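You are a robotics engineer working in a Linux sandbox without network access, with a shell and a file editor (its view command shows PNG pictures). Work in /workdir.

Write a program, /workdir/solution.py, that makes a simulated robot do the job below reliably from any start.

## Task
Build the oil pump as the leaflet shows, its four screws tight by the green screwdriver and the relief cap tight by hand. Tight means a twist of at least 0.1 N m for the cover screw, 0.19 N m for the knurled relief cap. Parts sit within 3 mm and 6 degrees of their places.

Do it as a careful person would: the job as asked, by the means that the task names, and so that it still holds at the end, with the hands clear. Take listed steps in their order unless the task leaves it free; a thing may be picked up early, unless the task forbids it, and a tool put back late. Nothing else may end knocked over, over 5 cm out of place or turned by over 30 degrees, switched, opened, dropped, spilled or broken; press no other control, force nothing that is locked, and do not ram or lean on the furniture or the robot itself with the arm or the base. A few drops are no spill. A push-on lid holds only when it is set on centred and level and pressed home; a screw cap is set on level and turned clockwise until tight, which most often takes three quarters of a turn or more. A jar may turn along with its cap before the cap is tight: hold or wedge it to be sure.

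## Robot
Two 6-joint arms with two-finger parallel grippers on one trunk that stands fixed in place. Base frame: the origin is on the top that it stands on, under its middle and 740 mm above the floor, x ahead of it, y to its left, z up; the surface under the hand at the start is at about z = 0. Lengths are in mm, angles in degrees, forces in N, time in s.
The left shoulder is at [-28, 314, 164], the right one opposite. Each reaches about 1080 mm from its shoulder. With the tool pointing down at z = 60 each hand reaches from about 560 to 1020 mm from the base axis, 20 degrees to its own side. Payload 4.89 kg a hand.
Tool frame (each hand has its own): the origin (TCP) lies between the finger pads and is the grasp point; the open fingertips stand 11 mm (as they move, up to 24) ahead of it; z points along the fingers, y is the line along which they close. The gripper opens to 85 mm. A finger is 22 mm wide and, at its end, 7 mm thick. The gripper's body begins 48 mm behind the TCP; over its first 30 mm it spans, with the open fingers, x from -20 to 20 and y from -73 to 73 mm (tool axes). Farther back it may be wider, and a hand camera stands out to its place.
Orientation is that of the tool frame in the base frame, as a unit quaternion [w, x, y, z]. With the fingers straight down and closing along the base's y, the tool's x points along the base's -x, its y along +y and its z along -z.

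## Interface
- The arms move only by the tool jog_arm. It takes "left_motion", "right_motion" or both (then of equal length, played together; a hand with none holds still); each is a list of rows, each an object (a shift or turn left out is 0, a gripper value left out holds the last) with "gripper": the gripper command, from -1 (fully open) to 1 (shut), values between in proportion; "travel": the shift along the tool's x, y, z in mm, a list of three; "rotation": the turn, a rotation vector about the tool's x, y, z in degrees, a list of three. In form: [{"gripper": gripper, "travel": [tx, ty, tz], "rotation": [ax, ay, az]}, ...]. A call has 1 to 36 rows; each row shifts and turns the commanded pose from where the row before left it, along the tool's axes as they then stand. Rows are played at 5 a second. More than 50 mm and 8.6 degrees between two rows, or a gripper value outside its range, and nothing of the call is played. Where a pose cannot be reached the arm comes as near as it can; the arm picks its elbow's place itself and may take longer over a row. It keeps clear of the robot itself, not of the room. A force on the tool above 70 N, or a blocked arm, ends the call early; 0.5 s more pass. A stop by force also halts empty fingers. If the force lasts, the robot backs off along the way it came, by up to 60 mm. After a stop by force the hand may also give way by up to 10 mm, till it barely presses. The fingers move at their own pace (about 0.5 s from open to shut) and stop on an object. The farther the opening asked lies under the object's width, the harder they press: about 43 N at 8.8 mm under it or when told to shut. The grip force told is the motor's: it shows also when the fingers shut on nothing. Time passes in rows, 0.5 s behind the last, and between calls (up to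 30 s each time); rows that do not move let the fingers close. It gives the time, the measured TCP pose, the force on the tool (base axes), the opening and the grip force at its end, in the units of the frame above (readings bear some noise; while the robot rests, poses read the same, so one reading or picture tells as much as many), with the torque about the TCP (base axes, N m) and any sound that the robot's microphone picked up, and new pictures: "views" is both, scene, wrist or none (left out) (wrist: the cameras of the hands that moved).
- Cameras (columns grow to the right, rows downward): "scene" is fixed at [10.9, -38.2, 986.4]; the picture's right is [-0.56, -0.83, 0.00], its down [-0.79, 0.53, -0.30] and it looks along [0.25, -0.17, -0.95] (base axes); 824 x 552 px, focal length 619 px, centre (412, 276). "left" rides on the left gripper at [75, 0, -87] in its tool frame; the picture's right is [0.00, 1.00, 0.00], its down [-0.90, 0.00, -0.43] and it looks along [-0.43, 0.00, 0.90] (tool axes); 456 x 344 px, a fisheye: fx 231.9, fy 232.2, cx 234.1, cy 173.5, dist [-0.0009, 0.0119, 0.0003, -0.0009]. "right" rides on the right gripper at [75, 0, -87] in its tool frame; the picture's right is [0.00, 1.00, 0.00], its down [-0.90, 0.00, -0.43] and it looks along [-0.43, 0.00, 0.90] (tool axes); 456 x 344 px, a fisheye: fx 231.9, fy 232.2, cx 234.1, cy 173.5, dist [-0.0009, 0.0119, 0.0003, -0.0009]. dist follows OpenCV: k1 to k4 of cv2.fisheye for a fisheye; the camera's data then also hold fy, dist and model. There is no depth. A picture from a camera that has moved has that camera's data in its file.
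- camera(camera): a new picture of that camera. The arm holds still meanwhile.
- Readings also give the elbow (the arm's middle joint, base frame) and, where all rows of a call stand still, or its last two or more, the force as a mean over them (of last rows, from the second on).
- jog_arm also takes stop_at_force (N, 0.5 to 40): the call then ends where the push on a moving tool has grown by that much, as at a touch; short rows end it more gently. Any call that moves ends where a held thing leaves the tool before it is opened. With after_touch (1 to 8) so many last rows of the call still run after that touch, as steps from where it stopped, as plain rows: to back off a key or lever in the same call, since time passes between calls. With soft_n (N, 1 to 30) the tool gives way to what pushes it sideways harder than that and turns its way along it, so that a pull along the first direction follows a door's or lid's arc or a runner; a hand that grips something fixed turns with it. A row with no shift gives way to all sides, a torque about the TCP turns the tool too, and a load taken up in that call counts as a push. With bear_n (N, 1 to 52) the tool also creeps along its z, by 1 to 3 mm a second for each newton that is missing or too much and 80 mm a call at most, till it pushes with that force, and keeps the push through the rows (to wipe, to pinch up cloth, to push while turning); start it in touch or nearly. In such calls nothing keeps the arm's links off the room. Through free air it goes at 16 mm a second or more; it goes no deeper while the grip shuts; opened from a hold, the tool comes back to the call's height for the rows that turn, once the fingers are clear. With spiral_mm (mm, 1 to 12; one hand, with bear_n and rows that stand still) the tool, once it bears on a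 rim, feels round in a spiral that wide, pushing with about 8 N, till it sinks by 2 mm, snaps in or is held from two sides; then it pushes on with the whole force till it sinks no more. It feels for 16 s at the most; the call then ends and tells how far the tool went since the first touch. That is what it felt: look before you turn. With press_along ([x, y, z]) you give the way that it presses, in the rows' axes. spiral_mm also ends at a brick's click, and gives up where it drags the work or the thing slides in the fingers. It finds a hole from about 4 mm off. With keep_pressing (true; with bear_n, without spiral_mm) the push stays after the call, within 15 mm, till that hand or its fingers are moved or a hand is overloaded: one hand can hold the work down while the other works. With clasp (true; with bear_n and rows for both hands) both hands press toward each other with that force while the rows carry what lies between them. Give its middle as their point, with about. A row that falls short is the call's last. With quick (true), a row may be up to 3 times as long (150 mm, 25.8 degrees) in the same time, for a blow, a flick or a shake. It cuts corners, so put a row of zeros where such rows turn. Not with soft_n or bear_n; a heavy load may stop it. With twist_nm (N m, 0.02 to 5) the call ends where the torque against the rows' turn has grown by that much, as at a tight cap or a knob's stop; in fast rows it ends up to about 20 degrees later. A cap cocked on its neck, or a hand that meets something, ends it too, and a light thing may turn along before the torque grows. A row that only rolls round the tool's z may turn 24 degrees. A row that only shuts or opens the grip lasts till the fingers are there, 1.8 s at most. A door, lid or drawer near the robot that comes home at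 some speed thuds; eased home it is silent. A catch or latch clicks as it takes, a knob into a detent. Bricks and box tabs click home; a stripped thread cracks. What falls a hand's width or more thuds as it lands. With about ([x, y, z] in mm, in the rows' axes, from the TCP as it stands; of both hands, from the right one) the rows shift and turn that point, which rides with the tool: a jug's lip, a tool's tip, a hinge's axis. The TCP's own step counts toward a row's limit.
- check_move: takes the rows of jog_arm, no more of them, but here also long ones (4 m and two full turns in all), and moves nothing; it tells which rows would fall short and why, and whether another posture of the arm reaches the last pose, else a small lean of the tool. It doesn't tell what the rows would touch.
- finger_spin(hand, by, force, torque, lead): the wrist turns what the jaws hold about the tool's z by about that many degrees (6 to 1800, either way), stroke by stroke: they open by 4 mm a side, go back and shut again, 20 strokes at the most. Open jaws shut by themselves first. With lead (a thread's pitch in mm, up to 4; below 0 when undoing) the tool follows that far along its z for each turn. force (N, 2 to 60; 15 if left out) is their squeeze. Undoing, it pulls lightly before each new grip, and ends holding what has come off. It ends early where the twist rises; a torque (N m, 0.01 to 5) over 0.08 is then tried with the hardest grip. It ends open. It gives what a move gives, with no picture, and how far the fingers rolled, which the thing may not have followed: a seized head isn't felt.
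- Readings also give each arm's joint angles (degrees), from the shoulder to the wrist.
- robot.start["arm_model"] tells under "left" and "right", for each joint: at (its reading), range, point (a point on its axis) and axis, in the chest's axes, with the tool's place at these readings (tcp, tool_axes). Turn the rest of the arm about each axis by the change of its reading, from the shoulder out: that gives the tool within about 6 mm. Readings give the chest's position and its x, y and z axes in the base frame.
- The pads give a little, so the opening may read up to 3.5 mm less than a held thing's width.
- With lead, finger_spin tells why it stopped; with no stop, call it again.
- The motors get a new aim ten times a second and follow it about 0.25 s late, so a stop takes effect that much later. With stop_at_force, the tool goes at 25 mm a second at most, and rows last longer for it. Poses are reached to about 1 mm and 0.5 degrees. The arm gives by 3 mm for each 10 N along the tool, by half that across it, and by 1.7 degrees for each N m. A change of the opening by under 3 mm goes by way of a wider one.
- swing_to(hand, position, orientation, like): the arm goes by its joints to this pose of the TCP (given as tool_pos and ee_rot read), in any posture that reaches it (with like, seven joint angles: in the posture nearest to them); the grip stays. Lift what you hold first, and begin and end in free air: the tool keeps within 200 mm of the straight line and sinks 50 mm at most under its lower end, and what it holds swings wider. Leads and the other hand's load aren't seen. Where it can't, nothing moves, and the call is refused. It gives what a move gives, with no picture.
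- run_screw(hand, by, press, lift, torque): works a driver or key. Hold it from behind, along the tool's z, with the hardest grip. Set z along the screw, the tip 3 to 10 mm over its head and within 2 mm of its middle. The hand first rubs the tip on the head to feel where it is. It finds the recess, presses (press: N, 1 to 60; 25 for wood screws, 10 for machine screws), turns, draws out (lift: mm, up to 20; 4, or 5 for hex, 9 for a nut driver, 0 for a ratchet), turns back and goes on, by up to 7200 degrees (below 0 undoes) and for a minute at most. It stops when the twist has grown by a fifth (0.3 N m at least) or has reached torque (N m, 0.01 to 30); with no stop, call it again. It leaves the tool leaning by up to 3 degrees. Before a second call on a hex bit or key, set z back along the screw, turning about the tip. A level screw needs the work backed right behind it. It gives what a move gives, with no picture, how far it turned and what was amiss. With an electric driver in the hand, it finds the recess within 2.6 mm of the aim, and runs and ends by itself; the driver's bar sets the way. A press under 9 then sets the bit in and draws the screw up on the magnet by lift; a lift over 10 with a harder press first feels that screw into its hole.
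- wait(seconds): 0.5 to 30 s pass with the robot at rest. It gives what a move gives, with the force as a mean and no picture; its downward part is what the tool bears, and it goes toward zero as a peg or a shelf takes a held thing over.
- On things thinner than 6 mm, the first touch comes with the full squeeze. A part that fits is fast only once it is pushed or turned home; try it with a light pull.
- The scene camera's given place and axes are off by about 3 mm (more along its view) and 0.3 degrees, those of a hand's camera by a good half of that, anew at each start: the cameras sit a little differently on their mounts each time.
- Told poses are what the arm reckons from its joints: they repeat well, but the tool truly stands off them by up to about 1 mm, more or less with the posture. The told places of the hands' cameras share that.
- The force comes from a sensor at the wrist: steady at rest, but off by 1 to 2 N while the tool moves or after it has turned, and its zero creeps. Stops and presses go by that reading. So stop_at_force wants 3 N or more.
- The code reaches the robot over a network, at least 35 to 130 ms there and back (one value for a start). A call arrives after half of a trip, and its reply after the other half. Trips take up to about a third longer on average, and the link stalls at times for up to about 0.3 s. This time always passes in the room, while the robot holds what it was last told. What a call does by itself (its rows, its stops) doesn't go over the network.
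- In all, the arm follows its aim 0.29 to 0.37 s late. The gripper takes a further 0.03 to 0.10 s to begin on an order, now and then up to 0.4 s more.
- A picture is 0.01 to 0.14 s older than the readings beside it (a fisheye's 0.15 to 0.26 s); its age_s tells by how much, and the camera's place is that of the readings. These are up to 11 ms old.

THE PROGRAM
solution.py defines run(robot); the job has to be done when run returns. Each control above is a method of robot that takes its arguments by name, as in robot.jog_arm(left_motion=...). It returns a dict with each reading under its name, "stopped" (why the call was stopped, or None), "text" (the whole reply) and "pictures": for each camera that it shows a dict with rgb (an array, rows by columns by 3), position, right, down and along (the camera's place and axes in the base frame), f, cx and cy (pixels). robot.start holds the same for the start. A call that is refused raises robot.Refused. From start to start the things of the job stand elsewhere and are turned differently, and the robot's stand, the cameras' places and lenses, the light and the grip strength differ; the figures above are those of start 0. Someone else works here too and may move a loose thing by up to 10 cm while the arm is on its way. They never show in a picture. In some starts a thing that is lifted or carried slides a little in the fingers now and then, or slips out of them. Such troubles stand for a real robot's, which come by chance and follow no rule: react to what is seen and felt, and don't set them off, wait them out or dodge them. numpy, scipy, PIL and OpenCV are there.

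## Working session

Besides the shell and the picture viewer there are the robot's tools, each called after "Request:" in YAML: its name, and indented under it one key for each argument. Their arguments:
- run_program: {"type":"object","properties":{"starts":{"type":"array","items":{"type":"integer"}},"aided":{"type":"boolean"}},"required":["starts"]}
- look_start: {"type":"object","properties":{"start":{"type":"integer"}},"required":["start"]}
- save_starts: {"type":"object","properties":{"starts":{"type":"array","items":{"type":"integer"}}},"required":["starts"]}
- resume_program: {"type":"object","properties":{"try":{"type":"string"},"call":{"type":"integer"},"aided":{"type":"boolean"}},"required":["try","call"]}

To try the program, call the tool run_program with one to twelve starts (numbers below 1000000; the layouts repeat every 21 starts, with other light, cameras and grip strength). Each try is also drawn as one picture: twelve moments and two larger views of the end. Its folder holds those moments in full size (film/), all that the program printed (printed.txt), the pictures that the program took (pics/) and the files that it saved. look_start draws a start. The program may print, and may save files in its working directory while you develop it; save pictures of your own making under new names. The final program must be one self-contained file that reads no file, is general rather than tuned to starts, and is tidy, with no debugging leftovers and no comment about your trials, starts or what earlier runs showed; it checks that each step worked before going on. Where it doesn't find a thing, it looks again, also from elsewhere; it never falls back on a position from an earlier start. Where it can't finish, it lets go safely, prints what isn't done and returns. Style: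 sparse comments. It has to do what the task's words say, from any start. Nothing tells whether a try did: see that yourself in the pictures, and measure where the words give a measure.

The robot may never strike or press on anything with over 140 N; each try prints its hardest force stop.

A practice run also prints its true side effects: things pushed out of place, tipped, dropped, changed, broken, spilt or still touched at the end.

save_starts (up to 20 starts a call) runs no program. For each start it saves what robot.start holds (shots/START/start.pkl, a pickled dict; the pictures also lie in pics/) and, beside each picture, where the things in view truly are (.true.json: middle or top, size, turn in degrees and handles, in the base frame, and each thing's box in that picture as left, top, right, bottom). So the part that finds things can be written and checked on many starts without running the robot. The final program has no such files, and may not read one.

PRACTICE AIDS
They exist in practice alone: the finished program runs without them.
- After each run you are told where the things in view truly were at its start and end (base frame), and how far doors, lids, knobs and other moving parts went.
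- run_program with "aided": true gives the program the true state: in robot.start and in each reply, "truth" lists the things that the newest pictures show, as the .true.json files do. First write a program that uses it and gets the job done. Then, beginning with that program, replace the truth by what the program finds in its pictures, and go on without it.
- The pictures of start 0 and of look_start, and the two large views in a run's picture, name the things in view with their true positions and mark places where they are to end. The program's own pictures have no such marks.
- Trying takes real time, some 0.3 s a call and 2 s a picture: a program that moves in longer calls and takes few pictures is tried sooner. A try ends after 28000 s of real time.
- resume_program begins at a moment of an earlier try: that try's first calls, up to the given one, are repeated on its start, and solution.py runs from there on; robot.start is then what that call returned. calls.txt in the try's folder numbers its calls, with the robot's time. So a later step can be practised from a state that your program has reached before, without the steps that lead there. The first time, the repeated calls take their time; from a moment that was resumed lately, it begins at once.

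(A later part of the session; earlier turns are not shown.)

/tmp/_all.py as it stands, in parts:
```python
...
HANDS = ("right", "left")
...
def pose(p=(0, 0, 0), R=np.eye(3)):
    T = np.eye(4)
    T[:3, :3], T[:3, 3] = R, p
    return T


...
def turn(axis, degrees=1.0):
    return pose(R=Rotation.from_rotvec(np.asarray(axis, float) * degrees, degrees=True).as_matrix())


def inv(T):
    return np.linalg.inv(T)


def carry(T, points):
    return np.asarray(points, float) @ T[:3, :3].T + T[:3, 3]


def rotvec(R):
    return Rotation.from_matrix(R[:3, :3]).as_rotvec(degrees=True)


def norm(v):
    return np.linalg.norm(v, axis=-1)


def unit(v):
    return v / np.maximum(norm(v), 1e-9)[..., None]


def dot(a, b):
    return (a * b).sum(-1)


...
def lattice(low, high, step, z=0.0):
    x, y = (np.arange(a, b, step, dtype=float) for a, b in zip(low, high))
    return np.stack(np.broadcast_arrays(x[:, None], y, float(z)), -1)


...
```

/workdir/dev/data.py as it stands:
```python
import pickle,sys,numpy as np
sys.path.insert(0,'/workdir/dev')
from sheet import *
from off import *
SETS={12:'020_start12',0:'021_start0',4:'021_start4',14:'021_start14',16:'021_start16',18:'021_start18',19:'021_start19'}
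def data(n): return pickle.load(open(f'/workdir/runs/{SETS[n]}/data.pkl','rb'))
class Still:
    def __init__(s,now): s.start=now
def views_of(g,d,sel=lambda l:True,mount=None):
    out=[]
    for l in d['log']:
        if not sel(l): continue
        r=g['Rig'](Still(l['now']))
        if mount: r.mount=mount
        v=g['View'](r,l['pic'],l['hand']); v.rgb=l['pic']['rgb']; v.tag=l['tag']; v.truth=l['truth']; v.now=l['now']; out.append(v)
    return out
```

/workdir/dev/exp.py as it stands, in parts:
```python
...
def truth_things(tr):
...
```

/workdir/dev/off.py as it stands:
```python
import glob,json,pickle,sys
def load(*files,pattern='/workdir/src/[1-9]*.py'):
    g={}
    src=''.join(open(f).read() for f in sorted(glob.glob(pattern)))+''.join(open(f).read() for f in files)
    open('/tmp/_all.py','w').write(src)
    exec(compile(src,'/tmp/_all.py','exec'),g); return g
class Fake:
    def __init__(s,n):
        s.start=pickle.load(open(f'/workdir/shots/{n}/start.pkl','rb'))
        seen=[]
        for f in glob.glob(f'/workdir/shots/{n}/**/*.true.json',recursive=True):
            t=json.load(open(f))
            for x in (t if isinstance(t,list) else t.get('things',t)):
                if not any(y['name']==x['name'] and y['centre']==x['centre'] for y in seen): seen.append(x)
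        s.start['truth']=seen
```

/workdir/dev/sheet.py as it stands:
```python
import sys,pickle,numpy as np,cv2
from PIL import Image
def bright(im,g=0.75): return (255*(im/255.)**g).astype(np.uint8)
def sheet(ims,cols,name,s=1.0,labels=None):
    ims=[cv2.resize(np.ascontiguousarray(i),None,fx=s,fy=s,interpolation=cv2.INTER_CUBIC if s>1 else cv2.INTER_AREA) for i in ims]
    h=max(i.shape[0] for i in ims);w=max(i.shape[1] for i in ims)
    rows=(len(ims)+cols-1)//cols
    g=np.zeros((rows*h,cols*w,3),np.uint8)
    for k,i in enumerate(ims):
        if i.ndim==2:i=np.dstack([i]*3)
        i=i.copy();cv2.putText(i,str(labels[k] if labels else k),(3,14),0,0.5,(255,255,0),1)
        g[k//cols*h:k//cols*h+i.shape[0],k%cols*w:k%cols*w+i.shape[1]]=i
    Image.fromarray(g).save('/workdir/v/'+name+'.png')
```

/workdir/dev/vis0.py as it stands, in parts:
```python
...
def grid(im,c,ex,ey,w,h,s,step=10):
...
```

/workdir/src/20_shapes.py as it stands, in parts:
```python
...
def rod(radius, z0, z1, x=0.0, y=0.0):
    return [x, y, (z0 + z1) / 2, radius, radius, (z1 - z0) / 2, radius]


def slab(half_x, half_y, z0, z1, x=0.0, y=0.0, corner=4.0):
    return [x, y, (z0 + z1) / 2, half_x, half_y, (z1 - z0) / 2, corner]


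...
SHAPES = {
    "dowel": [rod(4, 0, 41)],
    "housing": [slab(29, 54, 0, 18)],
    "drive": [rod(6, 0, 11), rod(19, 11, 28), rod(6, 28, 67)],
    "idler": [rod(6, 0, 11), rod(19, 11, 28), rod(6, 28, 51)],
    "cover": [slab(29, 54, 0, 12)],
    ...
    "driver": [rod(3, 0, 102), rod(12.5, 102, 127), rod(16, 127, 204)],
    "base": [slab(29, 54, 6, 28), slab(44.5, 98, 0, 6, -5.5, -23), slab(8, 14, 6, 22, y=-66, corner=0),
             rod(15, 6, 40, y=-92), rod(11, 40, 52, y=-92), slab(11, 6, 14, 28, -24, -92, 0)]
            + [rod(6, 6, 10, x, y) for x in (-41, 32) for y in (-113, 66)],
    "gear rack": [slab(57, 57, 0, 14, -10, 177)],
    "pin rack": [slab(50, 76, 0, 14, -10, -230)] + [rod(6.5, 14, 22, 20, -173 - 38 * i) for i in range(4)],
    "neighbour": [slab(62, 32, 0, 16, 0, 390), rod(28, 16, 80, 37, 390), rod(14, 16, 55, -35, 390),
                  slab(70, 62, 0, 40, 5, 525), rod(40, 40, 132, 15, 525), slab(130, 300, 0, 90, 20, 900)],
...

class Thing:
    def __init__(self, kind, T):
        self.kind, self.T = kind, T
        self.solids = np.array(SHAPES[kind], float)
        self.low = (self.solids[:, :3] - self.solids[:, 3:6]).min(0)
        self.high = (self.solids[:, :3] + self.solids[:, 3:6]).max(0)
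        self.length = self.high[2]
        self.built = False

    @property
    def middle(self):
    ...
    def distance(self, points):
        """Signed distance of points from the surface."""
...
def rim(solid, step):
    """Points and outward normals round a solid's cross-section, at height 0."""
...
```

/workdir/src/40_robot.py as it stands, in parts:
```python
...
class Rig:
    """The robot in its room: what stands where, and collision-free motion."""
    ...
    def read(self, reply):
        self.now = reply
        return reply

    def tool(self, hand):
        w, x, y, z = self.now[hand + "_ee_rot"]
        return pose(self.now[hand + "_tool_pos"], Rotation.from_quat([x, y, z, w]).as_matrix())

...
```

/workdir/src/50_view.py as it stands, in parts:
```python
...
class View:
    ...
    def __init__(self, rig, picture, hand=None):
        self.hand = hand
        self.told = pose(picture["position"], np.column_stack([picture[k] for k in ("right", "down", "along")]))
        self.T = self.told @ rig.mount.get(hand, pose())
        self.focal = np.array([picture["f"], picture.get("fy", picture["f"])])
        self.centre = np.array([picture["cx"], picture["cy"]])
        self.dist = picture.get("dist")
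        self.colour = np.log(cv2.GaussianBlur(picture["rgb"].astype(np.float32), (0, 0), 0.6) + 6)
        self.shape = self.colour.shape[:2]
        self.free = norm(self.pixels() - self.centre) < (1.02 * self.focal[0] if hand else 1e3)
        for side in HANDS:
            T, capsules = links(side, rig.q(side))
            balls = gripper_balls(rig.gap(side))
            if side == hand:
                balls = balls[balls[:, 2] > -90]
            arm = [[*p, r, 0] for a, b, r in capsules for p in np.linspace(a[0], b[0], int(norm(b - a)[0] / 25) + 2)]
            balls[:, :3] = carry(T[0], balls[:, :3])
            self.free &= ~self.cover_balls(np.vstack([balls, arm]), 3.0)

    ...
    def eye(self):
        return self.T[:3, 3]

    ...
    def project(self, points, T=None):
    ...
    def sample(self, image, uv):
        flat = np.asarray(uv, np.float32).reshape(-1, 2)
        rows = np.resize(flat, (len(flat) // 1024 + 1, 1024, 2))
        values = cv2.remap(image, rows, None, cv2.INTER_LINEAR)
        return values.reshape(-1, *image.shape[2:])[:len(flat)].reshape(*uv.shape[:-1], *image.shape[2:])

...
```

View /workdir/v/a.png

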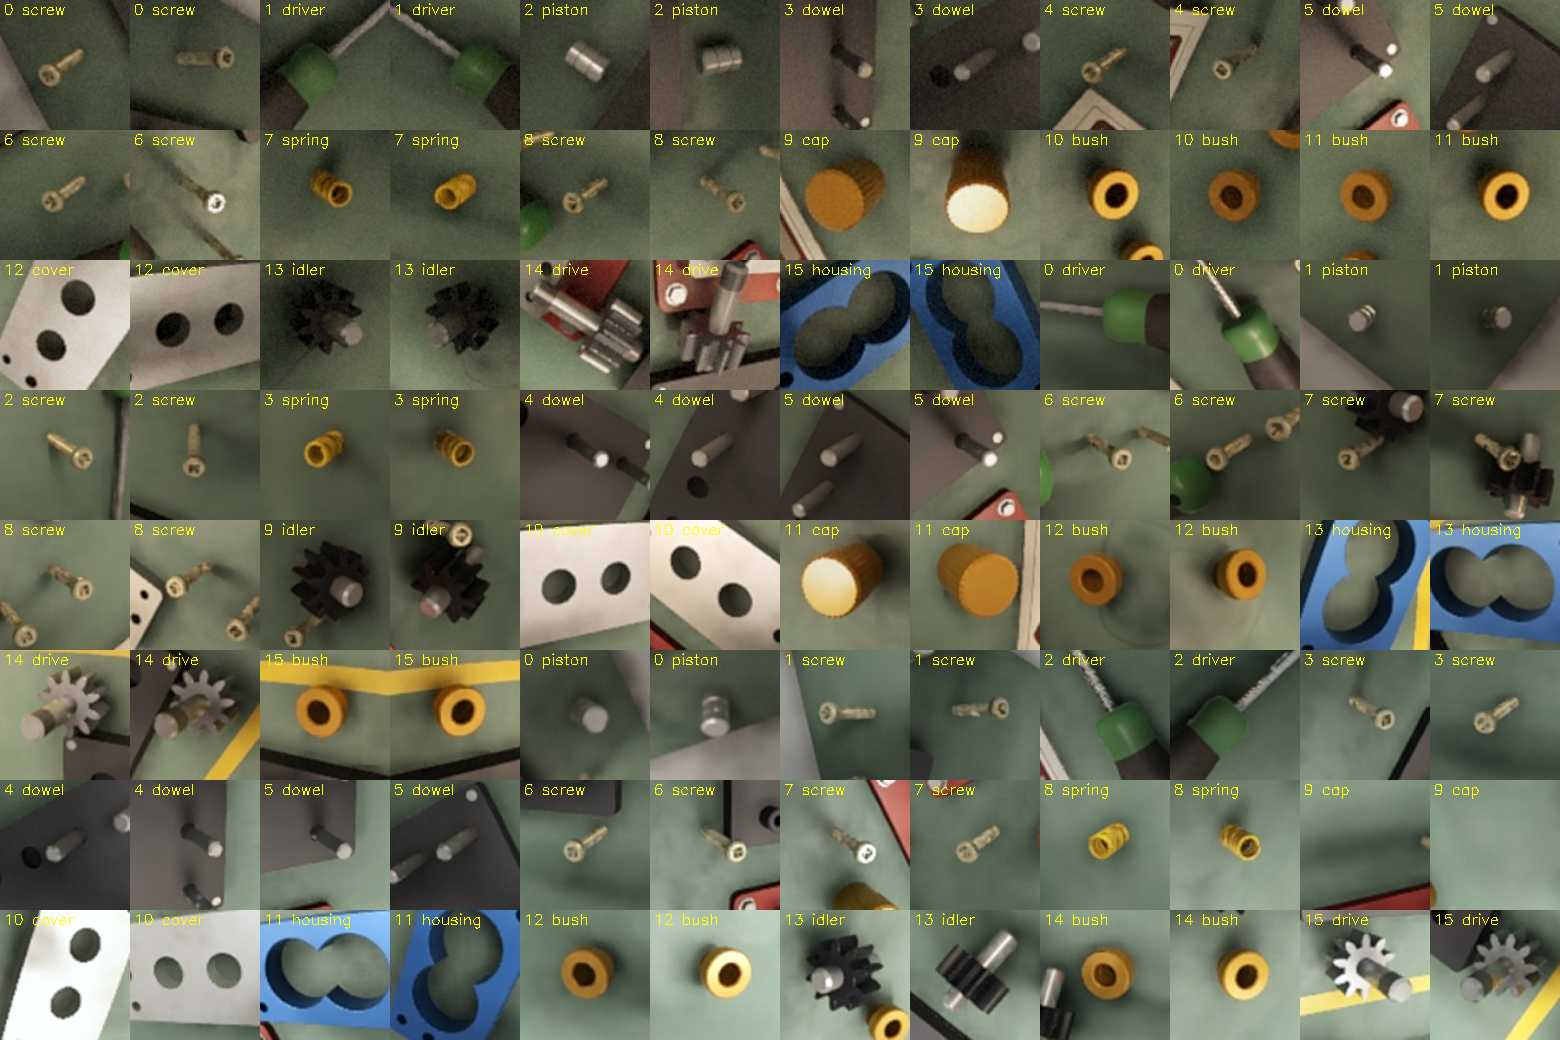

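```bash
cd /workdir; cat > src/52_edges.py <<'E'


# ---------------------------------------------------------------- fitting models to edges

RAY_STEPS = np.array([1.5, 3, 5, 8, 12, 17, 23, 30, 38, 48, 60, 75])[:, None]
PROFILE = np.arange(-8, 8.1, 0.5)


def edges(thing, eye, others=()):
    """Points and directions of the edges that show from eye."""
    step = 1.2 + (thing.high - thing.low).max() / 70
    local = carry(inv(thing.T), eye)
    points, directions = [], []
    for solid in [*thing.solids, *HOLES.get(thing.kind, ())]:
        x, y, z, radius, _, half, corner = solid
        ring, normals = rim(solid, step)
        for level in {z - half, z + half}:
            points.append(ring + level * Z)
            directions.append(np.cross(Z, normals))
        to = (local - [x, y, 0]) * [1, 1, 0]
        if half and corner == radius < norm(to):
            for sign in (-1, 1):
                out = carry(turn(Z, sign * np.degrees(np.arccos(radius / norm(to)))), radius * unit(to))
                levels = np.arange(z - half + step / 2, z + half, step)[:, None]
                points.append(out + [x, y, 0] + levels * Z)
                directions.append(Z + 0 * levels)
    points, directions = carry(thing.T, np.vstack(points)), np.vstack(directions) @ thing.T[:3, :3].T
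    rays = points[:, None] + RAY_STEPS * unit(eye - points)[:, None]
    shown = thing.distance(rays).min(1) > -0.15
    for other in others:
        if other is not thing and other.distance(thing.middle) < thing.radius + 70:
            shown[shown] = other.distance(rays[shown]).min(1) > 0
    return points[shown], directions[shown]


def edge_offsets(view, points, directions, width):
    """Per edge point: its pixel and normal, the offset of the picture's edge along that, and its strength."""
    uv = view.project(points)
    along = view.project(points + 0.1 * directions) - uv
    normals = unit(along[:, ::-1] * [1, -1])
    profile = view.sample(view.rgb, uv[:, None] + PROFILE[:, None] * normals[:, None]).astype(np.float32)
    slope = norm((profile[:, 2:] - profile[:, :-2]) / (profile.mean(1, keepdims=True) + 25)) ** 2
    pull = slope * np.exp(-0.5 * (PROFILE[1:-1] / width) ** 2)
    total = pull.sum(1) + 1e-9
    offsets = pull @ PROFILE[1:-1] / total
    free = np.minimum(*(view.sample(view.free.view(np.uint8), uv + s * 2 * normals) for s in (-1, 1)))
    strength = total / width / (total / width + 0.04) * np.minimum(norm(along) / 0.1, 2) / 2
    return uv, normals, offsets, strength * free


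def nudge(amounts):
    return pose(amounts[:3]) @ turn(amounts[3:])


def edge_equations(view, thing, width, moves, others=()):
    """Weighted pixel offsets of the thing's edges, and how each of the small moves changes them."""
    points, directions = edges(thing, view.eye, others)
    if not len(points):
        return np.zeros((0, len(moves))), np.zeros(0)
    uv, normals, offsets, strength = edge_offsets(view, points, directions, width)
    weight = np.sqrt(strength / (1 + (offsets / (0.6 * width)) ** 2))
    slopes = np.stack([dot(view.project(carry(move, points)) - uv, normals) for move in moves], 1)
    return slopes * weight[:, None], offsets * weight


def solve(equations, spreads, drift):
    """The least-squares step; spreads is how far each unknown may stray, drift how far it has."""
    A, b = (np.concatenate(part) for part in zip(*equations))
    prior = 4.0 / np.square(spreads)
    return np.linalg.solve(A.T @ A + np.diag(prior), A.T @ b - prior * drift)


def calibrate(rig, views):
    """Fits the station's place and both camera mounts to the edges of the pump base."""
    steps = np.eye(6)
    spreads = np.array([30, 30, 0.5, 0.05, 0.05, 0.2] + [2, 2, 2, 0.25, 0.25, 0.25] * 2)
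    rough, drift = rig.station, np.zeros(18)
    for width in (5, 5, 4, 4, 3, 3, 2, 2, 1.5, 1.5, 1.2, 1.2, 1, 1, 1, 1):
        base, equations = Thing("base", rig.station), []
        for view in views:
            moves = [base.T @ nudge(s) @ inv(base.T) for s in steps]
            moves += [view.T @ inv(nudge(s * (view.hand == hand))) @ inv(view.T) for hand in HANDS for s in steps]
            equations.append(edge_equations(view, base, width, moves))
        drift += 1.4 * solve(equations, spreads, drift)
        rig.station = rough @ nudge(drift[:6])
        rig.mount = {hand: nudge(drift[6 * i + 6:6 * i + 12]) for i, hand in enumerate(HANDS)}
        for view in views:
            view.T = view.told @ rig.mount[view.hand]
E
python3 - <<'E'
import re
p='/workdir/src/20_shapes.py';s=open(p).read()
s=s.replace('''

class Thing:''','''
SCREW_SEATS = [(20, 43), (-20, -43), (-20, 43), (20, -43)]


def bores(z, gear, dowel, screw):
    return ([rod(gear, z, z, y=y) for y in (-16, 16)] + [rod(dowel, z, z, y=y) for y in (-45, 45)]
            + [rod(screw, z, z, x, y) for x, y in SCREW_SEATS])


HOLES = {"base": bores(28, 6.3, 4.3, 3.3), "housing": bores(18, 20, 4.3, 3.5), "cover": bores(12, 9.3, 4.3, 3.5),
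         "bush": [rod(6.3, 20, 20)]}


class Thing:''').replace('''        self.length = self.high[2]
''','''        self.length = self.high[2]
        self.radius = norm(self.high - self.low) / 2
''')
open(p,'w').write(s)
p='/workdir/src/50_view.py';s=open(p).read()
s=s.replace('''        self.colour = np.log(''','''        self.rgb = cv2.GaussianBlur(picture["rgb"], (0, 0), 0.6)
        self.colour = np.log(''')
open(p,'w').write(s)
E
sed -i 's/v.rgb=l\[.pic.\]\[.rgb.\]/v.raw=l["pic"]["rgb"]/' dev/data.py
cat >> dev/data.py <<'E'
ST={12:(300,-387),0:(300,-187),4:(300,-487),14:(250,-587),16:(250,-487),18:(250,-437),19:(300,-187)}
def overlay(g,v,things,centre=None,half=60,s=4,others=()):
    c=v.project(np.array(centre if centre is not None else things[0].middle));x0,y0=np.round(c).astype(int)-half
    M=np.array([[s,0,(-x0+.5)*s-.5],[0,s,(-y0+.5)*s-.5]],float)
    im=cv2.warpAffine(bright(v.raw),M,(2*half*s,2*half*s),flags=cv2.INTER_CUBIC)
    for t in things:
        p,_=g['edges'](t,v.eye,others)
        for u in v.project(p)@M[:,:2].T+M[:,2]:
            cv2.circle(im,(int(round(u[0])),int(round(u[1]))),0 if s<3 else 1,(255,0,255),-1)
    return im
E
cat > dev/t_cal.py <<'E'
import sys,time;sys.path.insert(0,'/workdir/dev')
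from data import *
g=load('/workdir/dev/exp.py');globals().update(g);np.set_printoptions(precision=2,suppress=True,linewidth=200)
res={}
for n in SETS:
    d=data(n);V=views_of(g,d,lambda l:l['tag'].startswith('base'))
    r=Rig(Still(d['log'][0]['now']));r.station=d['station'];t0=time.time()
    calibrate(r,V)
    print(n,len(V),'guess',d['station'][:2,3]-ST[n],'fit',r.station[:3,3]-[*ST[n],0],rotvec(r.station),'|',*[np.r_[r.mount[h][:3,3],rotvec(r.mount[h])] for h in HANDS],round(time.time()-t0,1))
    res[n]=(r.station,r.mount)
    if n==int(sys.argv[1]): sheet([overlay(g,v,[Thing(k,r.station) for k in('base','gear rack','pin rack')],carry(r.station,[0,-20,20]),130,3) for v in V[:5:4]],2,'a')
pickle.dump(res,open('/workdir/v/cal.pkl','wb'))
E
python3 dev/t_cal.py 12
```

```text
12 8 guess [0. 3.] fit [ 1.05 -0.07 -0.1 ] [-0. -0.  0.] | [ 0.57  2.1   1.36 -0.07  0.01 -0.01] [1.08 1.59 0.   0.01 0.02 0.01] 2.6
0 8 guess [0. 3.] fit [0.17 0.6  0.02] [ 0.   -0.   -0.01] | [-1.55  1.03 -0.3  -0.06 -0.1   0.01] [-0.3  -0.46  1.19  0.03  0.12  0.05] 2.3
4 8 guess [0. 3.] fit [ 0.92  0.63 -0.26] [ 0.01 -0.    0.04] | [-0.63  0.47 -1.8   0.   -0.05  0.  ] [-0.23  1.23 -1.17 -0.18  0.05  0.07] 2.3
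14 6 guess [-2. -1.] fit [0.55 0.02 0.17] [-0.   -0.   -0.02] | [-1.03  0.67 -0.06 -0.03  0.04 -0.03] [ 0.75 -1.6  -0.84  0.13  0.06  0.06] 1.7
16 8 guess [ 2. -1.] fit [ 0.58 -0.33 -0.03] [-0.   -0.   -0.02] | [ 0.46 -0.11  3.26 -0.07  0.15 -0.  ] [ 1.28  1.59  0.08 -0.11  0.1  -0.01] 2.8
18 8 guess [-6. -3.] fit [-0.26 -0.61 -0.36] [ 0.   -0.   -0.03] | [ 0.43  1.94 -2.95 -0.22  0.12 -0.05] [ 0.35  0.93 -1.2  -0.08  0.1   0.03] 2.4
19 8 guess [0. 3.] fit [-0.31 -0.53 -0.19] [-0.    0.    0.03] | [-1.36  1.16 -0.61 -0.03 -0.19  0.13] [-0.92 -0.16 -2.69  0.1   0.11 -0.06] 2.6
```

View /workdir/v/a.png

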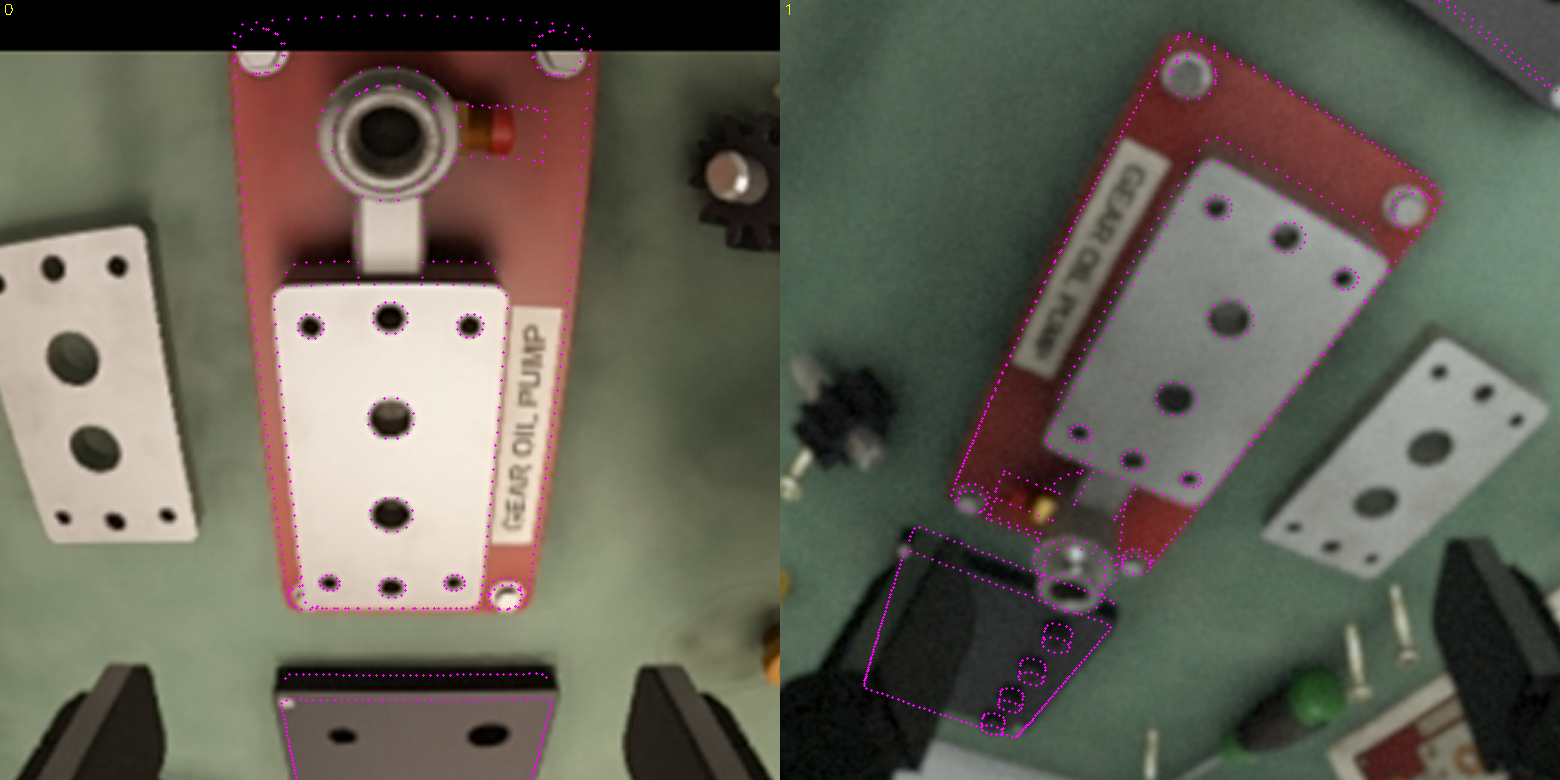

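```bash
cd /workdir; cat > dev/t_ortho.py <<'E'
import sys,time;sys.path.insert(0,'/workdir/dev')
from data import *
from vis0 import grid
g=load('/workdir/dev/exp.py');globals().update(g)
cal=pickle.load(open('/workdir/v/cal.pkl','rb'))
def ortho(lo,hi,z,s,sets=(12,4,19,18),reach=280):
    P=lattice(lo,hi,1/s,z)+[.5/s,.5/s,0];acc=0;W=0
    for n in sets:
        S,m=cal[n]
        for v in views_of(g,data(n),mount=m):
            Q=carry(S,P);to=v.eye-Q
            if norm(to).min()>reach: continue
            uv=v.project(Q);w=v.sample(v.free.astype(np.float32),uv)*(unit(to)[...,2]>.75)*(norm(to)<reach)*(200/norm(to))**4
            acc=acc+w[...,None]*v.sample(v.raw,uv);W=W+w
    im=bright((acc/np.maximum(W,1e-6)[...,None]).transpose(1,0,2),.6)
    c=(np.array(lo)+hi)/2
    return grid(im,np.r_[c,0],X,Y,hi[0]-lo[0],hi[1]-lo[1],s,10)
if __name__=='__main__':
    sheet([ortho((-80,105),(60,250),14,4),ortho((-70,-320),(60,-140),14,4),ortho((-60,-130),(50,85),6,4)],3,'a')
E
python3 dev/t_ortho.py
```

```text
(no output)
```

View /workdir/v/a.png

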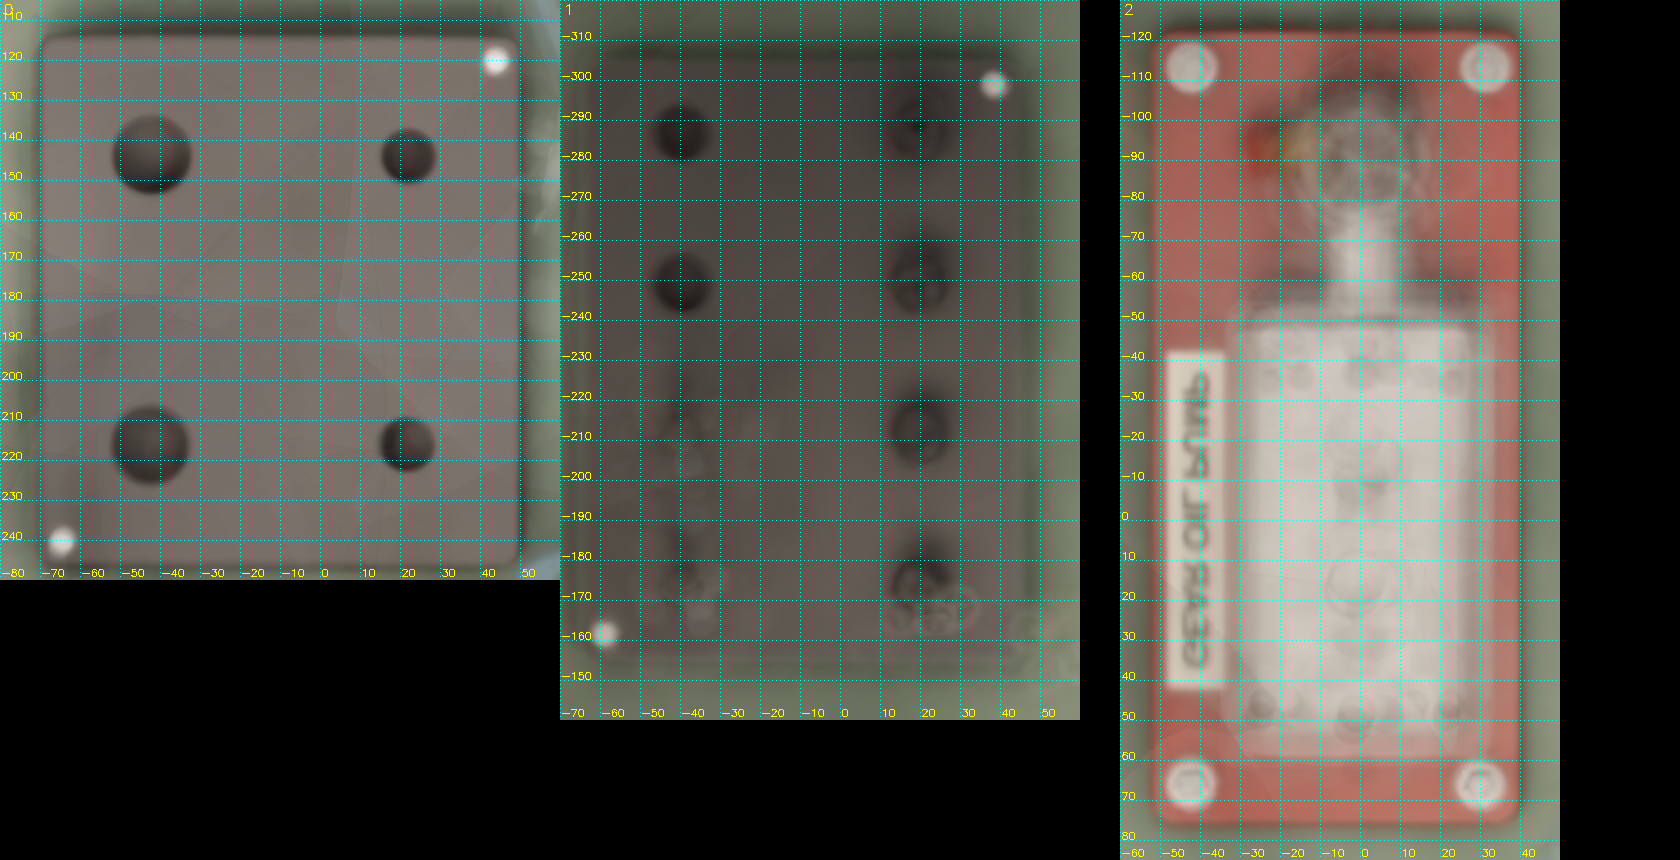

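```bash
cd /workdir; python3 - <<'E'
p='/workdir/src/20_shapes.py';s=open(p).read()
s=s.replace('slab(57, 57, 0, 14, -10, 177)','slab(60, 66, 0, 14, -10, 180)').replace('slab(50, 76, 0, 14, -10, -230)','slab(54, 75, 0, 14, -10, -230)')
s=s.replace('slab(44.5, 98, 0, 6, -5.5, -23)','slab(45.5, 99, 0, 6, -6, -23.5)').replace('for x in (-41, 32) for y in (-113, 66)','for x in (-42.5, 30.5) for y in (-113, 66)').replace('slab(11, 6, 14, 28, -24, -92, 0)','slab(7, 6, 14, 28, -22, -92, 0)')
open(p,'w').write(s)
E
python3 dev/t_cal.py 12
cat > dev/t_dims.py <<'E'
import sys,time;sys.path.insert(0,'/workdir/dev')
from data import *
g=load('/workdir/dev/exp.py');globals().update(g);np.set_printoptions(precision=2,suppress=True,linewidth=200)
cal=pickle.load(open('/workdir/v/cal.pkl','rb'))
VS={n:views_of(g,data(n),mount=cal[n][1]) for n in (12,4,19,18)}
def dims(kind,solid,cases,level=1):
    s=np.array(solid,float);rnd=s[3]==s[6]
    for width in (3,3,2,2,1.5,1.5,1,1,1,1):
        A=[];b=[]
        for T,v in cases:
            th=Thing(kind,T);ring,nn=rim(s,2.5);P=carry(T,ring+(s[2]+level*s[5])*Z);D=np.cross(Z,nn)@T[:3,:3].T
            ok=th.distance(P[:,None]+RAY_STEPS[1:]*unit(v.eye-P)[:,None]).min(1)>-.15
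            if not ok.any(): continue
            P,D,nn=P[ok],D[ok],nn[ok]
            uv,N,off,st=edge_offsets(v,P,D,width);w=np.sqrt(st/(1+(off/(.6*width))**2))
            mv=[X+0*nn,Y+0*nn,Z+0*nn]+([nn] if rnd else [X*np.sign(nn[:,:1].round(3)),Y*np.sign(nn[:,1:2].round(3))])
            A.append(np.stack([dot(v.project(P+m@T[:3,:3].T)-uv,N) for m in mv],1)*w[:,None]);b.append(off*w)
        d=1.4*np.linalg.lstsq(np.vstack(A),np.concatenate(b),rcond=None)[0]
        s[:3]+=d[:3]
        if rnd: s[[3,4,6]]+=d[3]
        else: s[3:5]+=d[3:]
    o=np.array(solid);print(kind,'was',np.r_[o[:2],o[2]+level*o[5],o[3:5]],'now',np.r_[s[:2],s[2]+level*s[5],s[3:5]])
if __name__=='__main__':
  for kind in('base','gear rack','pin rack'):
    for s in SHAPES[kind]+HOLES.get(kind,[]):
        dims(kind,s,[(cal[n][0],v) for n in VS for v in VS[n] if norm(v.eye-carry(cal[n][0],s[:3]))<250])
  for kind in 'dowel housing drive idler cover bush screw piston spring cap'.split():
    cases=[(t.T,v) for n in VS for v in VS[n] if v.tag.endswith(' '+kind) for t in truth_things(v.truth) if t.kind==kind and t.raw['tilt']<2 and norm(v.eye-t.middle)<200]
    for s in SHAPES[kind]+HOLES.get(kind,[])[::2]:
        try: dims(kind,s,cases)
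        except Exception as e: print(kind,s,e)
E
python3 dev/t_dims.py
python3 - <<'E'
import sys;sys.path.insert(0,'/workdir/dev')
from off import *
import collections
z=collections.defaultdict(list)
for n in range(20):
    for t in Fake(n).start['truth']: z[t['name']].append((t['foot_top_z'][0] if 'foot_top_z' in t else None,t.get('tilt')))
for k,v in z.items(): print(k,collections.Counter(v))
E
```

```text
12 8 guess [0. 3.] fit [ 1.08 -0.12 -0.18] [-0.   -0.    0.02] | [ 0.59  2.06  1.17 -0.08  0.01 -0.01] [ 1.1   1.53 -0.25 -0.02  0.03  0.04] 3.0
0 8 guess [0. 3.] fit [ 0.22  0.56 -0.02] [ 0.   -0.01  0.02] | [-1.45  1.09 -0.68 -0.03 -0.14  0.09] [-0.3  -0.39  0.79  0.04  0.1  -0.02] 2.3
4 8 guess [0. 3.] fit [ 0.94  0.59 -0.31] [ 0.   -0.01  0.08] | [-0.54  0.49 -2.08  0.01 -0.08  0.06] [-0.24  1.34 -1.77 -0.16  0.07  0.05] 2.3
14 6 guess [-2. -1.] fit [0.56 0.02 0.1 ] [-0.   -0.   -0.02] | [-1.08  0.87 -0.5   0.02  0.05  0.01] [ 0.76 -1.57 -1.57  0.13  0.08  0.03] 1.8
16 8 guess [ 2. -1.] fit [ 0.7  -0.27 -0.08] [-0.01 -0.   -0.01] | [ 0.59 -0.16  2.56 -0.08  0.1   0.03] [ 1.21  1.74 -0.96 -0.1   0.13 -0.05] 2.3
18 8 guess [-6. -3.] fit [-0.18 -0.61 -0.44] [ 0. -0.  0.] | [ 0.51  2.03 -3.69 -0.2   0.09 -0.02] [ 0.44  1.01 -1.83 -0.07  0.08  0.04] 2.3
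19 8 guess [0. 3.] fit [-0.22 -0.57 -0.25] [-0.   -0.    0.06] | [-1.27  1.26 -0.92  0.01 -0.24  0.2 ] [-0.9  -0.08 -3.35  0.1   0.09 -0.12] 2.4
base was [ 0.  0. 28. 29. 54.] now [-0.05 -0.02 27.87 29.11 54.13]
base was [ -6.  -23.5   6.   45.5  99. ] now [ -4.19 -22.92   7.47  44.02  98.9 ]
base was [  0. -66.  22.   8.  14.] now [ -0.03 -75.24  19.7    7.69   3.2 ]
base was [  0. -92.  40.  15.  15.] now [  0.1  -92.14  38.7   14.77  14.77]
base was [  0. -92.  52.  11.  11.] now [  0.1  -91.99  51.49   7.63   7.63]
base was [-22. -92.  28.   7.   6.] now [-21.72 -92.33  22.4    7.6    4.38]
base was [ -42.5 -113.    10.     6.     6. ] now [ -41.93 -112.78   10.16    5.82    5.82]
base was [-42.5  66.   10.    6.    6. ] now [-41.99  66.14   9.19   6.16   6.16]
base was [  30.5 -113.    10.     6.     6. ] now [  30.92 -112.56   11.11    5.57    5.57]
base was [30.5 66.  10.   6.   6. ] now [29.92 66.42 10.26  5.76  5.76]
base was [  0.  -16.   28.    6.3   6.3] now [ -0.01 -15.99  27.81   6.01   6.01]
base was [ 0.  16.  28.   6.3  6.3] now [-0.04 16.06 27.83  6.01  6.01]
base was [  0.  -45.   28.    4.3   4.3] now [  0.09 -45.02  27.89   3.84   3.84]
base was [ 0.  45.  28.   4.3  4.3] now [-0.02 45.03 27.81  3.87  3.87]
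base was [20.  43.  28.   3.3  3.3] now [19.98 43.01 27.78  2.83  2.83]
base was [-20.  -43.   28.    3.3   3.3] now [-19.92 -42.98  27.82   2.84   2.84]
base was [-20.   43.   28.    3.3   3.3] now [-20.02  43.04  27.83   2.81   2.81]
base was [ 20.  -43.   28.    3.3   3.3] now [ 20.06 -43.04  27.83   2.84   2.84]
gear rack was [-10. 180.  14.  60.  66.] now [-10.13 180.23  15.51  59.91  66.  ]
pin rack was [ -10. -230.   14.   54.   75.] now [ -10.05 -229.91   10.81   55.     75.17]
pin rack was [  20.  -173.    22.     6.5    6.5] now [  19.92 -172.96   21.44    3.43    3.43]
pin rack was [  20.  -211.    22.     6.5    6.5] now [  19.91 -211.02   21.53    3.6     3.6 ]
pin rack was [  20.  -249.    22.     6.5    6.5] now [  19.86 -248.97   21.68    3.58    3.58]
pin rack was [  20.  -287.    22.     6.5    6.5] now [  19.75 -287.07   21.66    3.56    3.56]
dowel was [ 0.  0. 41.  4.  4.] now [ 0.26  0.57 38.83  3.67  3.67]
housing was [ 0.  0. 18. 29. 54.] now [ 0.12  0.8  17.69 28.79 53.68]
housing was [  0. -16.  18.  20.  20.] now [  0.   -15.32  17.38  19.74  19.74]
housing was [  0.  -45.   18.    4.3   4.3] now [ -0.13 -44.23  17.74   4.34   4.34]
housing was [20.  43.  18.   3.5  3.5] now [20.34 43.55 17.5   3.43  3.43]
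housing was [-20.   43.   18.    3.5   3.5] now [-19.66  43.79  17.32   3.46   3.46]
drive [0.0, 0.0, 5.5, 6, 6, 5.5, 6] need at least one array to concatenate
drive was [ 0.  0. 28. 19. 19.] now [ 0.2  -0.02 27.16 17.95 17.95]
drive was [ 0.  0. 67.  6.  6.] now [-0.6  -0.1  62.05  4.89  4.89]
idler [0.0, 0.0, 5.5, 6, 6, 5.5, 6] need at least one array to concatenate
idler was [ 0.  0. 28. 19. 19.] now [-0.29 -0.99 21.06 18.74 18.74]
idler was [ 0.  0. 51.  6.  6.] now [-0.34 -0.91 47.2   5.15  5.15]
cover was [ 0.  0. 12. 29. 54.] now [ 0.11  0.12 11.44 29.11 54.19]
cover was [  0.  -16.   12.    9.3   9.3] now [  0.24 -15.71  11.36   9.05   9.05]
cover was [  0.  -45.   12.    4.3   4.3] now [  0.02 -44.7   11.53   4.02   4.02]
cover was [20.  43.  12.   3.5  3.5] now [20.44 43.27 11.37  2.98  2.98]
cover was [-20.   43.   12.    3.5   3.5] now [-19.49  43.25  11.63   2.99   2.99]
bush [0.0, 0.0, 5.5, 9, 9, 5.5, 9] need at least one array to concatenate
bush was [ 0.   0.  20.  12.7 12.7] now [-0.04  0.27 18.76 12.59 12.59]
bush was [ 0.   0.  20.   6.3  6.3] now [ 0.08  0.32 18.52  6.45  6.45]
screw was [ 0.  0. 36.  3.  3.] now [ 0.  0. 36.  3.  3.]
screw was [ 0.   0.  40.   5.5  5.5] now [ 0.08 -0.27 39.    3.74  3.74]
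piston was [ 0.  0. 22.  7.  7.] now [-0.44  0.28 20.78  6.56  6.56]
spring was [ 0.   0.  26.   6.5  6.5] now [-0.03 -0.23 24.68  5.19  5.19]
cap was [ 0.  0. 38. 16. 16.] now [-0.69  0.37 36.11 15.01 15.01]
dowel pin Counter({(4.0, 0): 40})
gear housing Counter({(0.0, 0): 20})
long-shafted drive gear Counter({(0.0, 0): 17, (-9.0, 70): 1, (-19.0, 108): 1, (-4.0, 69): 1})
black idler gear Counter({(0.0, 0): 16, (-8.0, 90): 1, (-18.0, 121): 1, (-12.0, 41): 1, (-11.0, 120): 1})
pump cover Counter({(0.0, 0): 20})
bronze bush Counter({(0.0, 0): 40})
relief piston Counter({(0.0, 0): 18, (-3.0, 90): 2})
relief spring Counter({(0.0, 0): 20})
cover screw Counter({(0.0, 0): 64, (4.0, 0): 13})
knurled relief cap Counter({(0.0, 0): 20})
oil pump leaflet Counter({(0.0, 0): 5})
filter bowl Counter({(26.0, 0): 4})
cartridge filter leaflet Counter({(0.0, 0): 5})
green cross screwdriver Counter({(0.0, 0): 6})
new filter element Counter({(16.0, 0): 3})
```

```bash
cd /workdir; python3 - <<'E'
p='/workdir/src/20_shapes.py';s=open(p).read()
a=s.index('    "base": [');b=s.index('    "neighbour"')
s=s[:a]+'''    "base": [slab(29, 54, 7, 28), slab(45, 99, 0, 7, -5.5, -23), slab(7.7, 14, 7, 20, y=-66, corner=0),
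             rod(15, 7, 39, y=-92), rod(11, 39, 52, y=-92), slab(7.5, 5, 14, 25, -22, -92, 0)]
            + [rod(6, 7, 10, x, y) for x in (-42, 30.5) for y in (-112.7, 66.3)],
    "gear rack": [slab(60, 66, 0, 14, -10, 180)],
    "pin rack": [slab(55, 75, 0, 14, -10, -230)] + [rod(6.5, 14, 22, 20, -173 - 38 * i) for i in range(4)],
'''+s[b:]
s=s.replace('''{"base": bores(28, 6.3, 4.3, 3.3), "housing": bores(18, 20, 4.3, 3.5), "cover": bores(12, 9.3, 4.3, 3.5),
         "bush": [rod(6.3, 20, 20)]}''','''{
    "base": bores(28, 6, 3.9, 2.8) + [rod(7.6, 52, 52, y=-92)],
    "housing": bores(18, 19.8, 4.3, 3.4), "cover": bores(12, 9.1, 4.1, 3.1), "bush": [rod(6.4, 20, 20)],
    "gear rack": [rod(r, 14, 14, x, y) for r, x in ((10, -42), (7, 22)) for y in (144, 216)],
    "pin rack": [rod(r, 14, 14, -40, -173 - 38 * i) for i, r in enumerate((4.5, 4.5, 7.5, 7))],
}''')
open(p,'w').write(s)
E
python3 dev/t_cal.py 12
cat > /tmp/a.py <<'E'
import sys;sys.path.insert(0,'/workdir/dev')
from t_dims import *
for kind in('gear rack','pin rack'):
    for s in HOLES.get(kind,[]):
        dims(kind,s,[(cal[n][0],v) for n in VS for v in VS[n] if norm(v.eye-carry(cal[n][0],s[:3]))<250])
ims=[];lab=[]
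for n in SETS:
  for h in HANDS:
    V=views_of(g,data(n),lambda l:l['hand']==h,cal[n][1]);v=V[0]
    med=np.percentile([u.raw.astype(np.float32).mean(2) for u in V[:25]],75,axis=0).astype(np.float32)
    T=Rig(Still(v.now)).tool(h)
    P=lattice((-30,-65),(30,65),.125,10.9)
    im=v.sample(med,v.project(carry(T,P)));im=im[::-1]
    lo=np.percentile(im,5);im=np.clip((im-lo)/(np.percentile(im,60)-lo),0,1);ims.append(im);lab.append((n,h))
ref=np.median(ims,0).astype(np.float32)
for im,l in zip(ims,lab):
    o=[]
    for sl in(np.s_[110:260,80:250],np.s_[110:260,790:960]):
        M=np.eye(2,3,dtype=np.float32)
        try: cv2.findTransformECC(np.clip(ref[sl],.1,.6),np.clip(im[sl],.1,.6).astype(np.float32),M,cv2.MOTION_TRANSLATION)
        except Exception: M*=np.nan
        o.append(M[::-1,2]/8)
    print(l,(o[0]+o[1])/2,(o[1]-o[0])[1].round(2))
sheet([(i*255).astype(np.uint8) for i in [ref]+ims[:3]],2,'a',.7)
E
python3 /tmp/a.py
```

```text
12 8 guess [0. 3.] fit [ 1.04 -0.2  -0.17] [-0.01 -0.    0.03] | [ 0.55  1.89  1.05 -0.14  0.01  0.03] [ 1.14  1.54 -0.39 -0.03  0.03  0.02] 2.4
0 8 guess [0. 3.] fit [ 0.18  0.51 -0.02] [ 0.   -0.    0.02] | [-1.48  0.92 -0.58 -0.09 -0.13  0.09] [-0.27 -0.42  0.67  0.02  0.1  -0.  ] 2.8
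4 8 guess [0. 3.] fit [ 0.91  0.52 -0.33] [-0.   -0.    0.08] | [-0.63  0.34 -2.15 -0.04 -0.06  0.08] [-0.32  1.32 -2.   -0.17  0.09  0.04] 2.5
14 6 guess [-2. -1.] fit [ 0.55 -0.06  0.15] [-0.01 -0.   -0.01] | [-1.13  0.8  -0.52 -0.01  0.07  0.03] [ 0.75 -1.54 -1.59  0.13  0.07  0.04] 1.7
16 8 guess [ 2. -1.] fit [ 0.64 -0.39 -0.15] [-0.01 -0.   -0.01] | [ 0.63 -0.27  2.81 -0.1   0.11  0.02] [ 1.22  1.75 -0.99 -0.1   0.13 -0.06] 2.3
18 8 guess [-6. -3.] fit [-0.21 -0.7  -0.51] [-0.   -0.   -0.02] | [ 0.52  1.95 -3.66 -0.22  0.1  -0.05] [ 0.44  1.09 -2.08 -0.07  0.09  0.03] 2.2
19 8 guess [0. 3.] fit [-0.24 -0.64 -0.25] [-0.01 -0.    0.07] | [-1.29  1.11 -0.97 -0.04 -0.23  0.22] [-0.87 -0.09 -3.55  0.09  0.09 -0.13] 2.3
gear rack was [-42. 144.  14.  10.  10.] now [-41.89 144.12  15.57   9.74   9.74]
gear rack was [-42. 216.  14.  10.  10.] now [-42.21 216.45  15.65   9.72   9.72]
gear rack was [ 22. 144.  14.   7.   7.] now [ 22.05 144.24  15.48   6.66   6.66]
gear rack was [ 22. 216.  14.   7.   7.] now [ 21.96 216.33  15.49   6.74   6.74]
pin rack was [ -40.  -173.    14.     4.5    4.5] now [ -39.93 -173.48   11.43    4.76    4.76]
pin rack was [ -40.  -211.    14.     4.5    4.5] now [ -39.79 -211.42   11.22    4.65    4.65]Traceback (most recent call last):
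  File "/tmp/a.py", line 5, in <module>
    dims(kind,s,[(cal[n][0],v) for n in VS for v in VS[n] if norm(v.eye-carry(cal[n][0],s[:3]))<250])
    ~~~~^^^^^^^^^^^^^^^^^^^^^^^^^^^^^^^^^^^^^^^^^^^^^^^^^^^^^^^^^^^^^^^^^^^^^^^^^^^^^^^^^^^^^^^^^^^^^
  File "/workdir/dev/t_dims.py", line 18, in dims
    d=1.4*np.linalg.lstsq(np.vstack(A),np.concatenate(b),rcond=None)[0]
                          ~~~~~~~~~^^^
    return _nx.concatenate(arrs, 0, dtype=dtype, casting=casting)
           ~~~~~~~~~~~~~~~^^^^^^^^^^^^^^^^^^^^^^^^^^^^^^^^^^^^^^^
ValueError: need at least one array to concatenate
```

View /workdir/v/a.png

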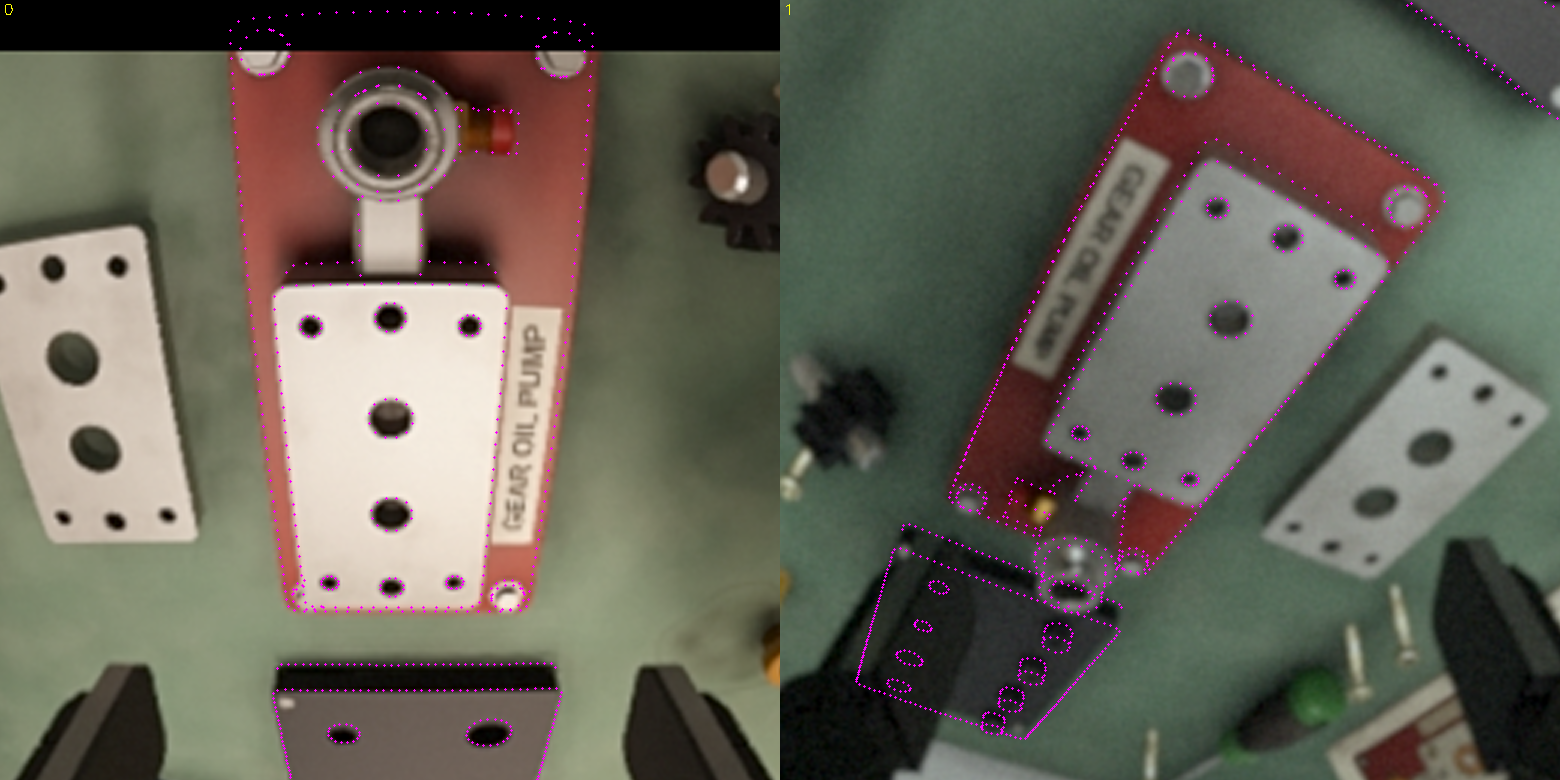

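```bash
cd /workdir; python3 - <<'E'
p='/workdir/src/20_shapes.py';s=open(p).read()
s=s.replace('slab(60, 66, 0, 14, -10, 180)','slab(60, 66, 0, 16, -10, 180)').replace('slab(55, 75, 0, 14, -10, -230)] + [rod(6.5, 14, 22','slab(55, 75, 0, 12, -10, -230)] + [rod(6.5, 12, 22')
s=s.replace('rod(r, 14, 14, x, y) for r, x in ((10, -42), (7, 22))','rod(r, 16, 16, x, y) for r, x in ((9.8, -42), (6.8, 22))').replace('rod(r, 14, 14, -40, -173 - 38 * i) for i, r in enumerate((4.5, 4.5, 7.5, 7))','rod(r, 12, 12, -40, -173 - 38 * i) for i, r in enumerate((4.7, 4.7, 7.7, 7.2))')
open(p,'w').write(s)
E
sed -i '3,5d' /tmp/a.py; python3 /tmp/a.py
```

```text
(12, 'right') [-0.01 -1.13] 0.06
(12, 'left') [ 0.16 -0.1 ] 0.67
(0, 'right') [0.54 0.14] -0.61
(0, 'left') [-0.74 -0.61] 0.46
(4, 'right') [ 0.4  -0.44] -0.72
(4, 'left') [-0.88  0.04] -0.16
(14, 'right') [0.75 0.4 ] 0.01
(14, 'left') [1.17 0.6 ] -0.69
(16, 'right') [ 0.19 -0.01] 0.2
(16, 'left') [0.17 0.33] -0.19
(18, 'right') [-0.55 -0.2 ] -0.74
(18, 'left') [-0.02 -0.57] -0.57
(19, 'right') [-1.09  0.64] -0.99
(19, 'left') [-0.57  0.17] 0.46
```

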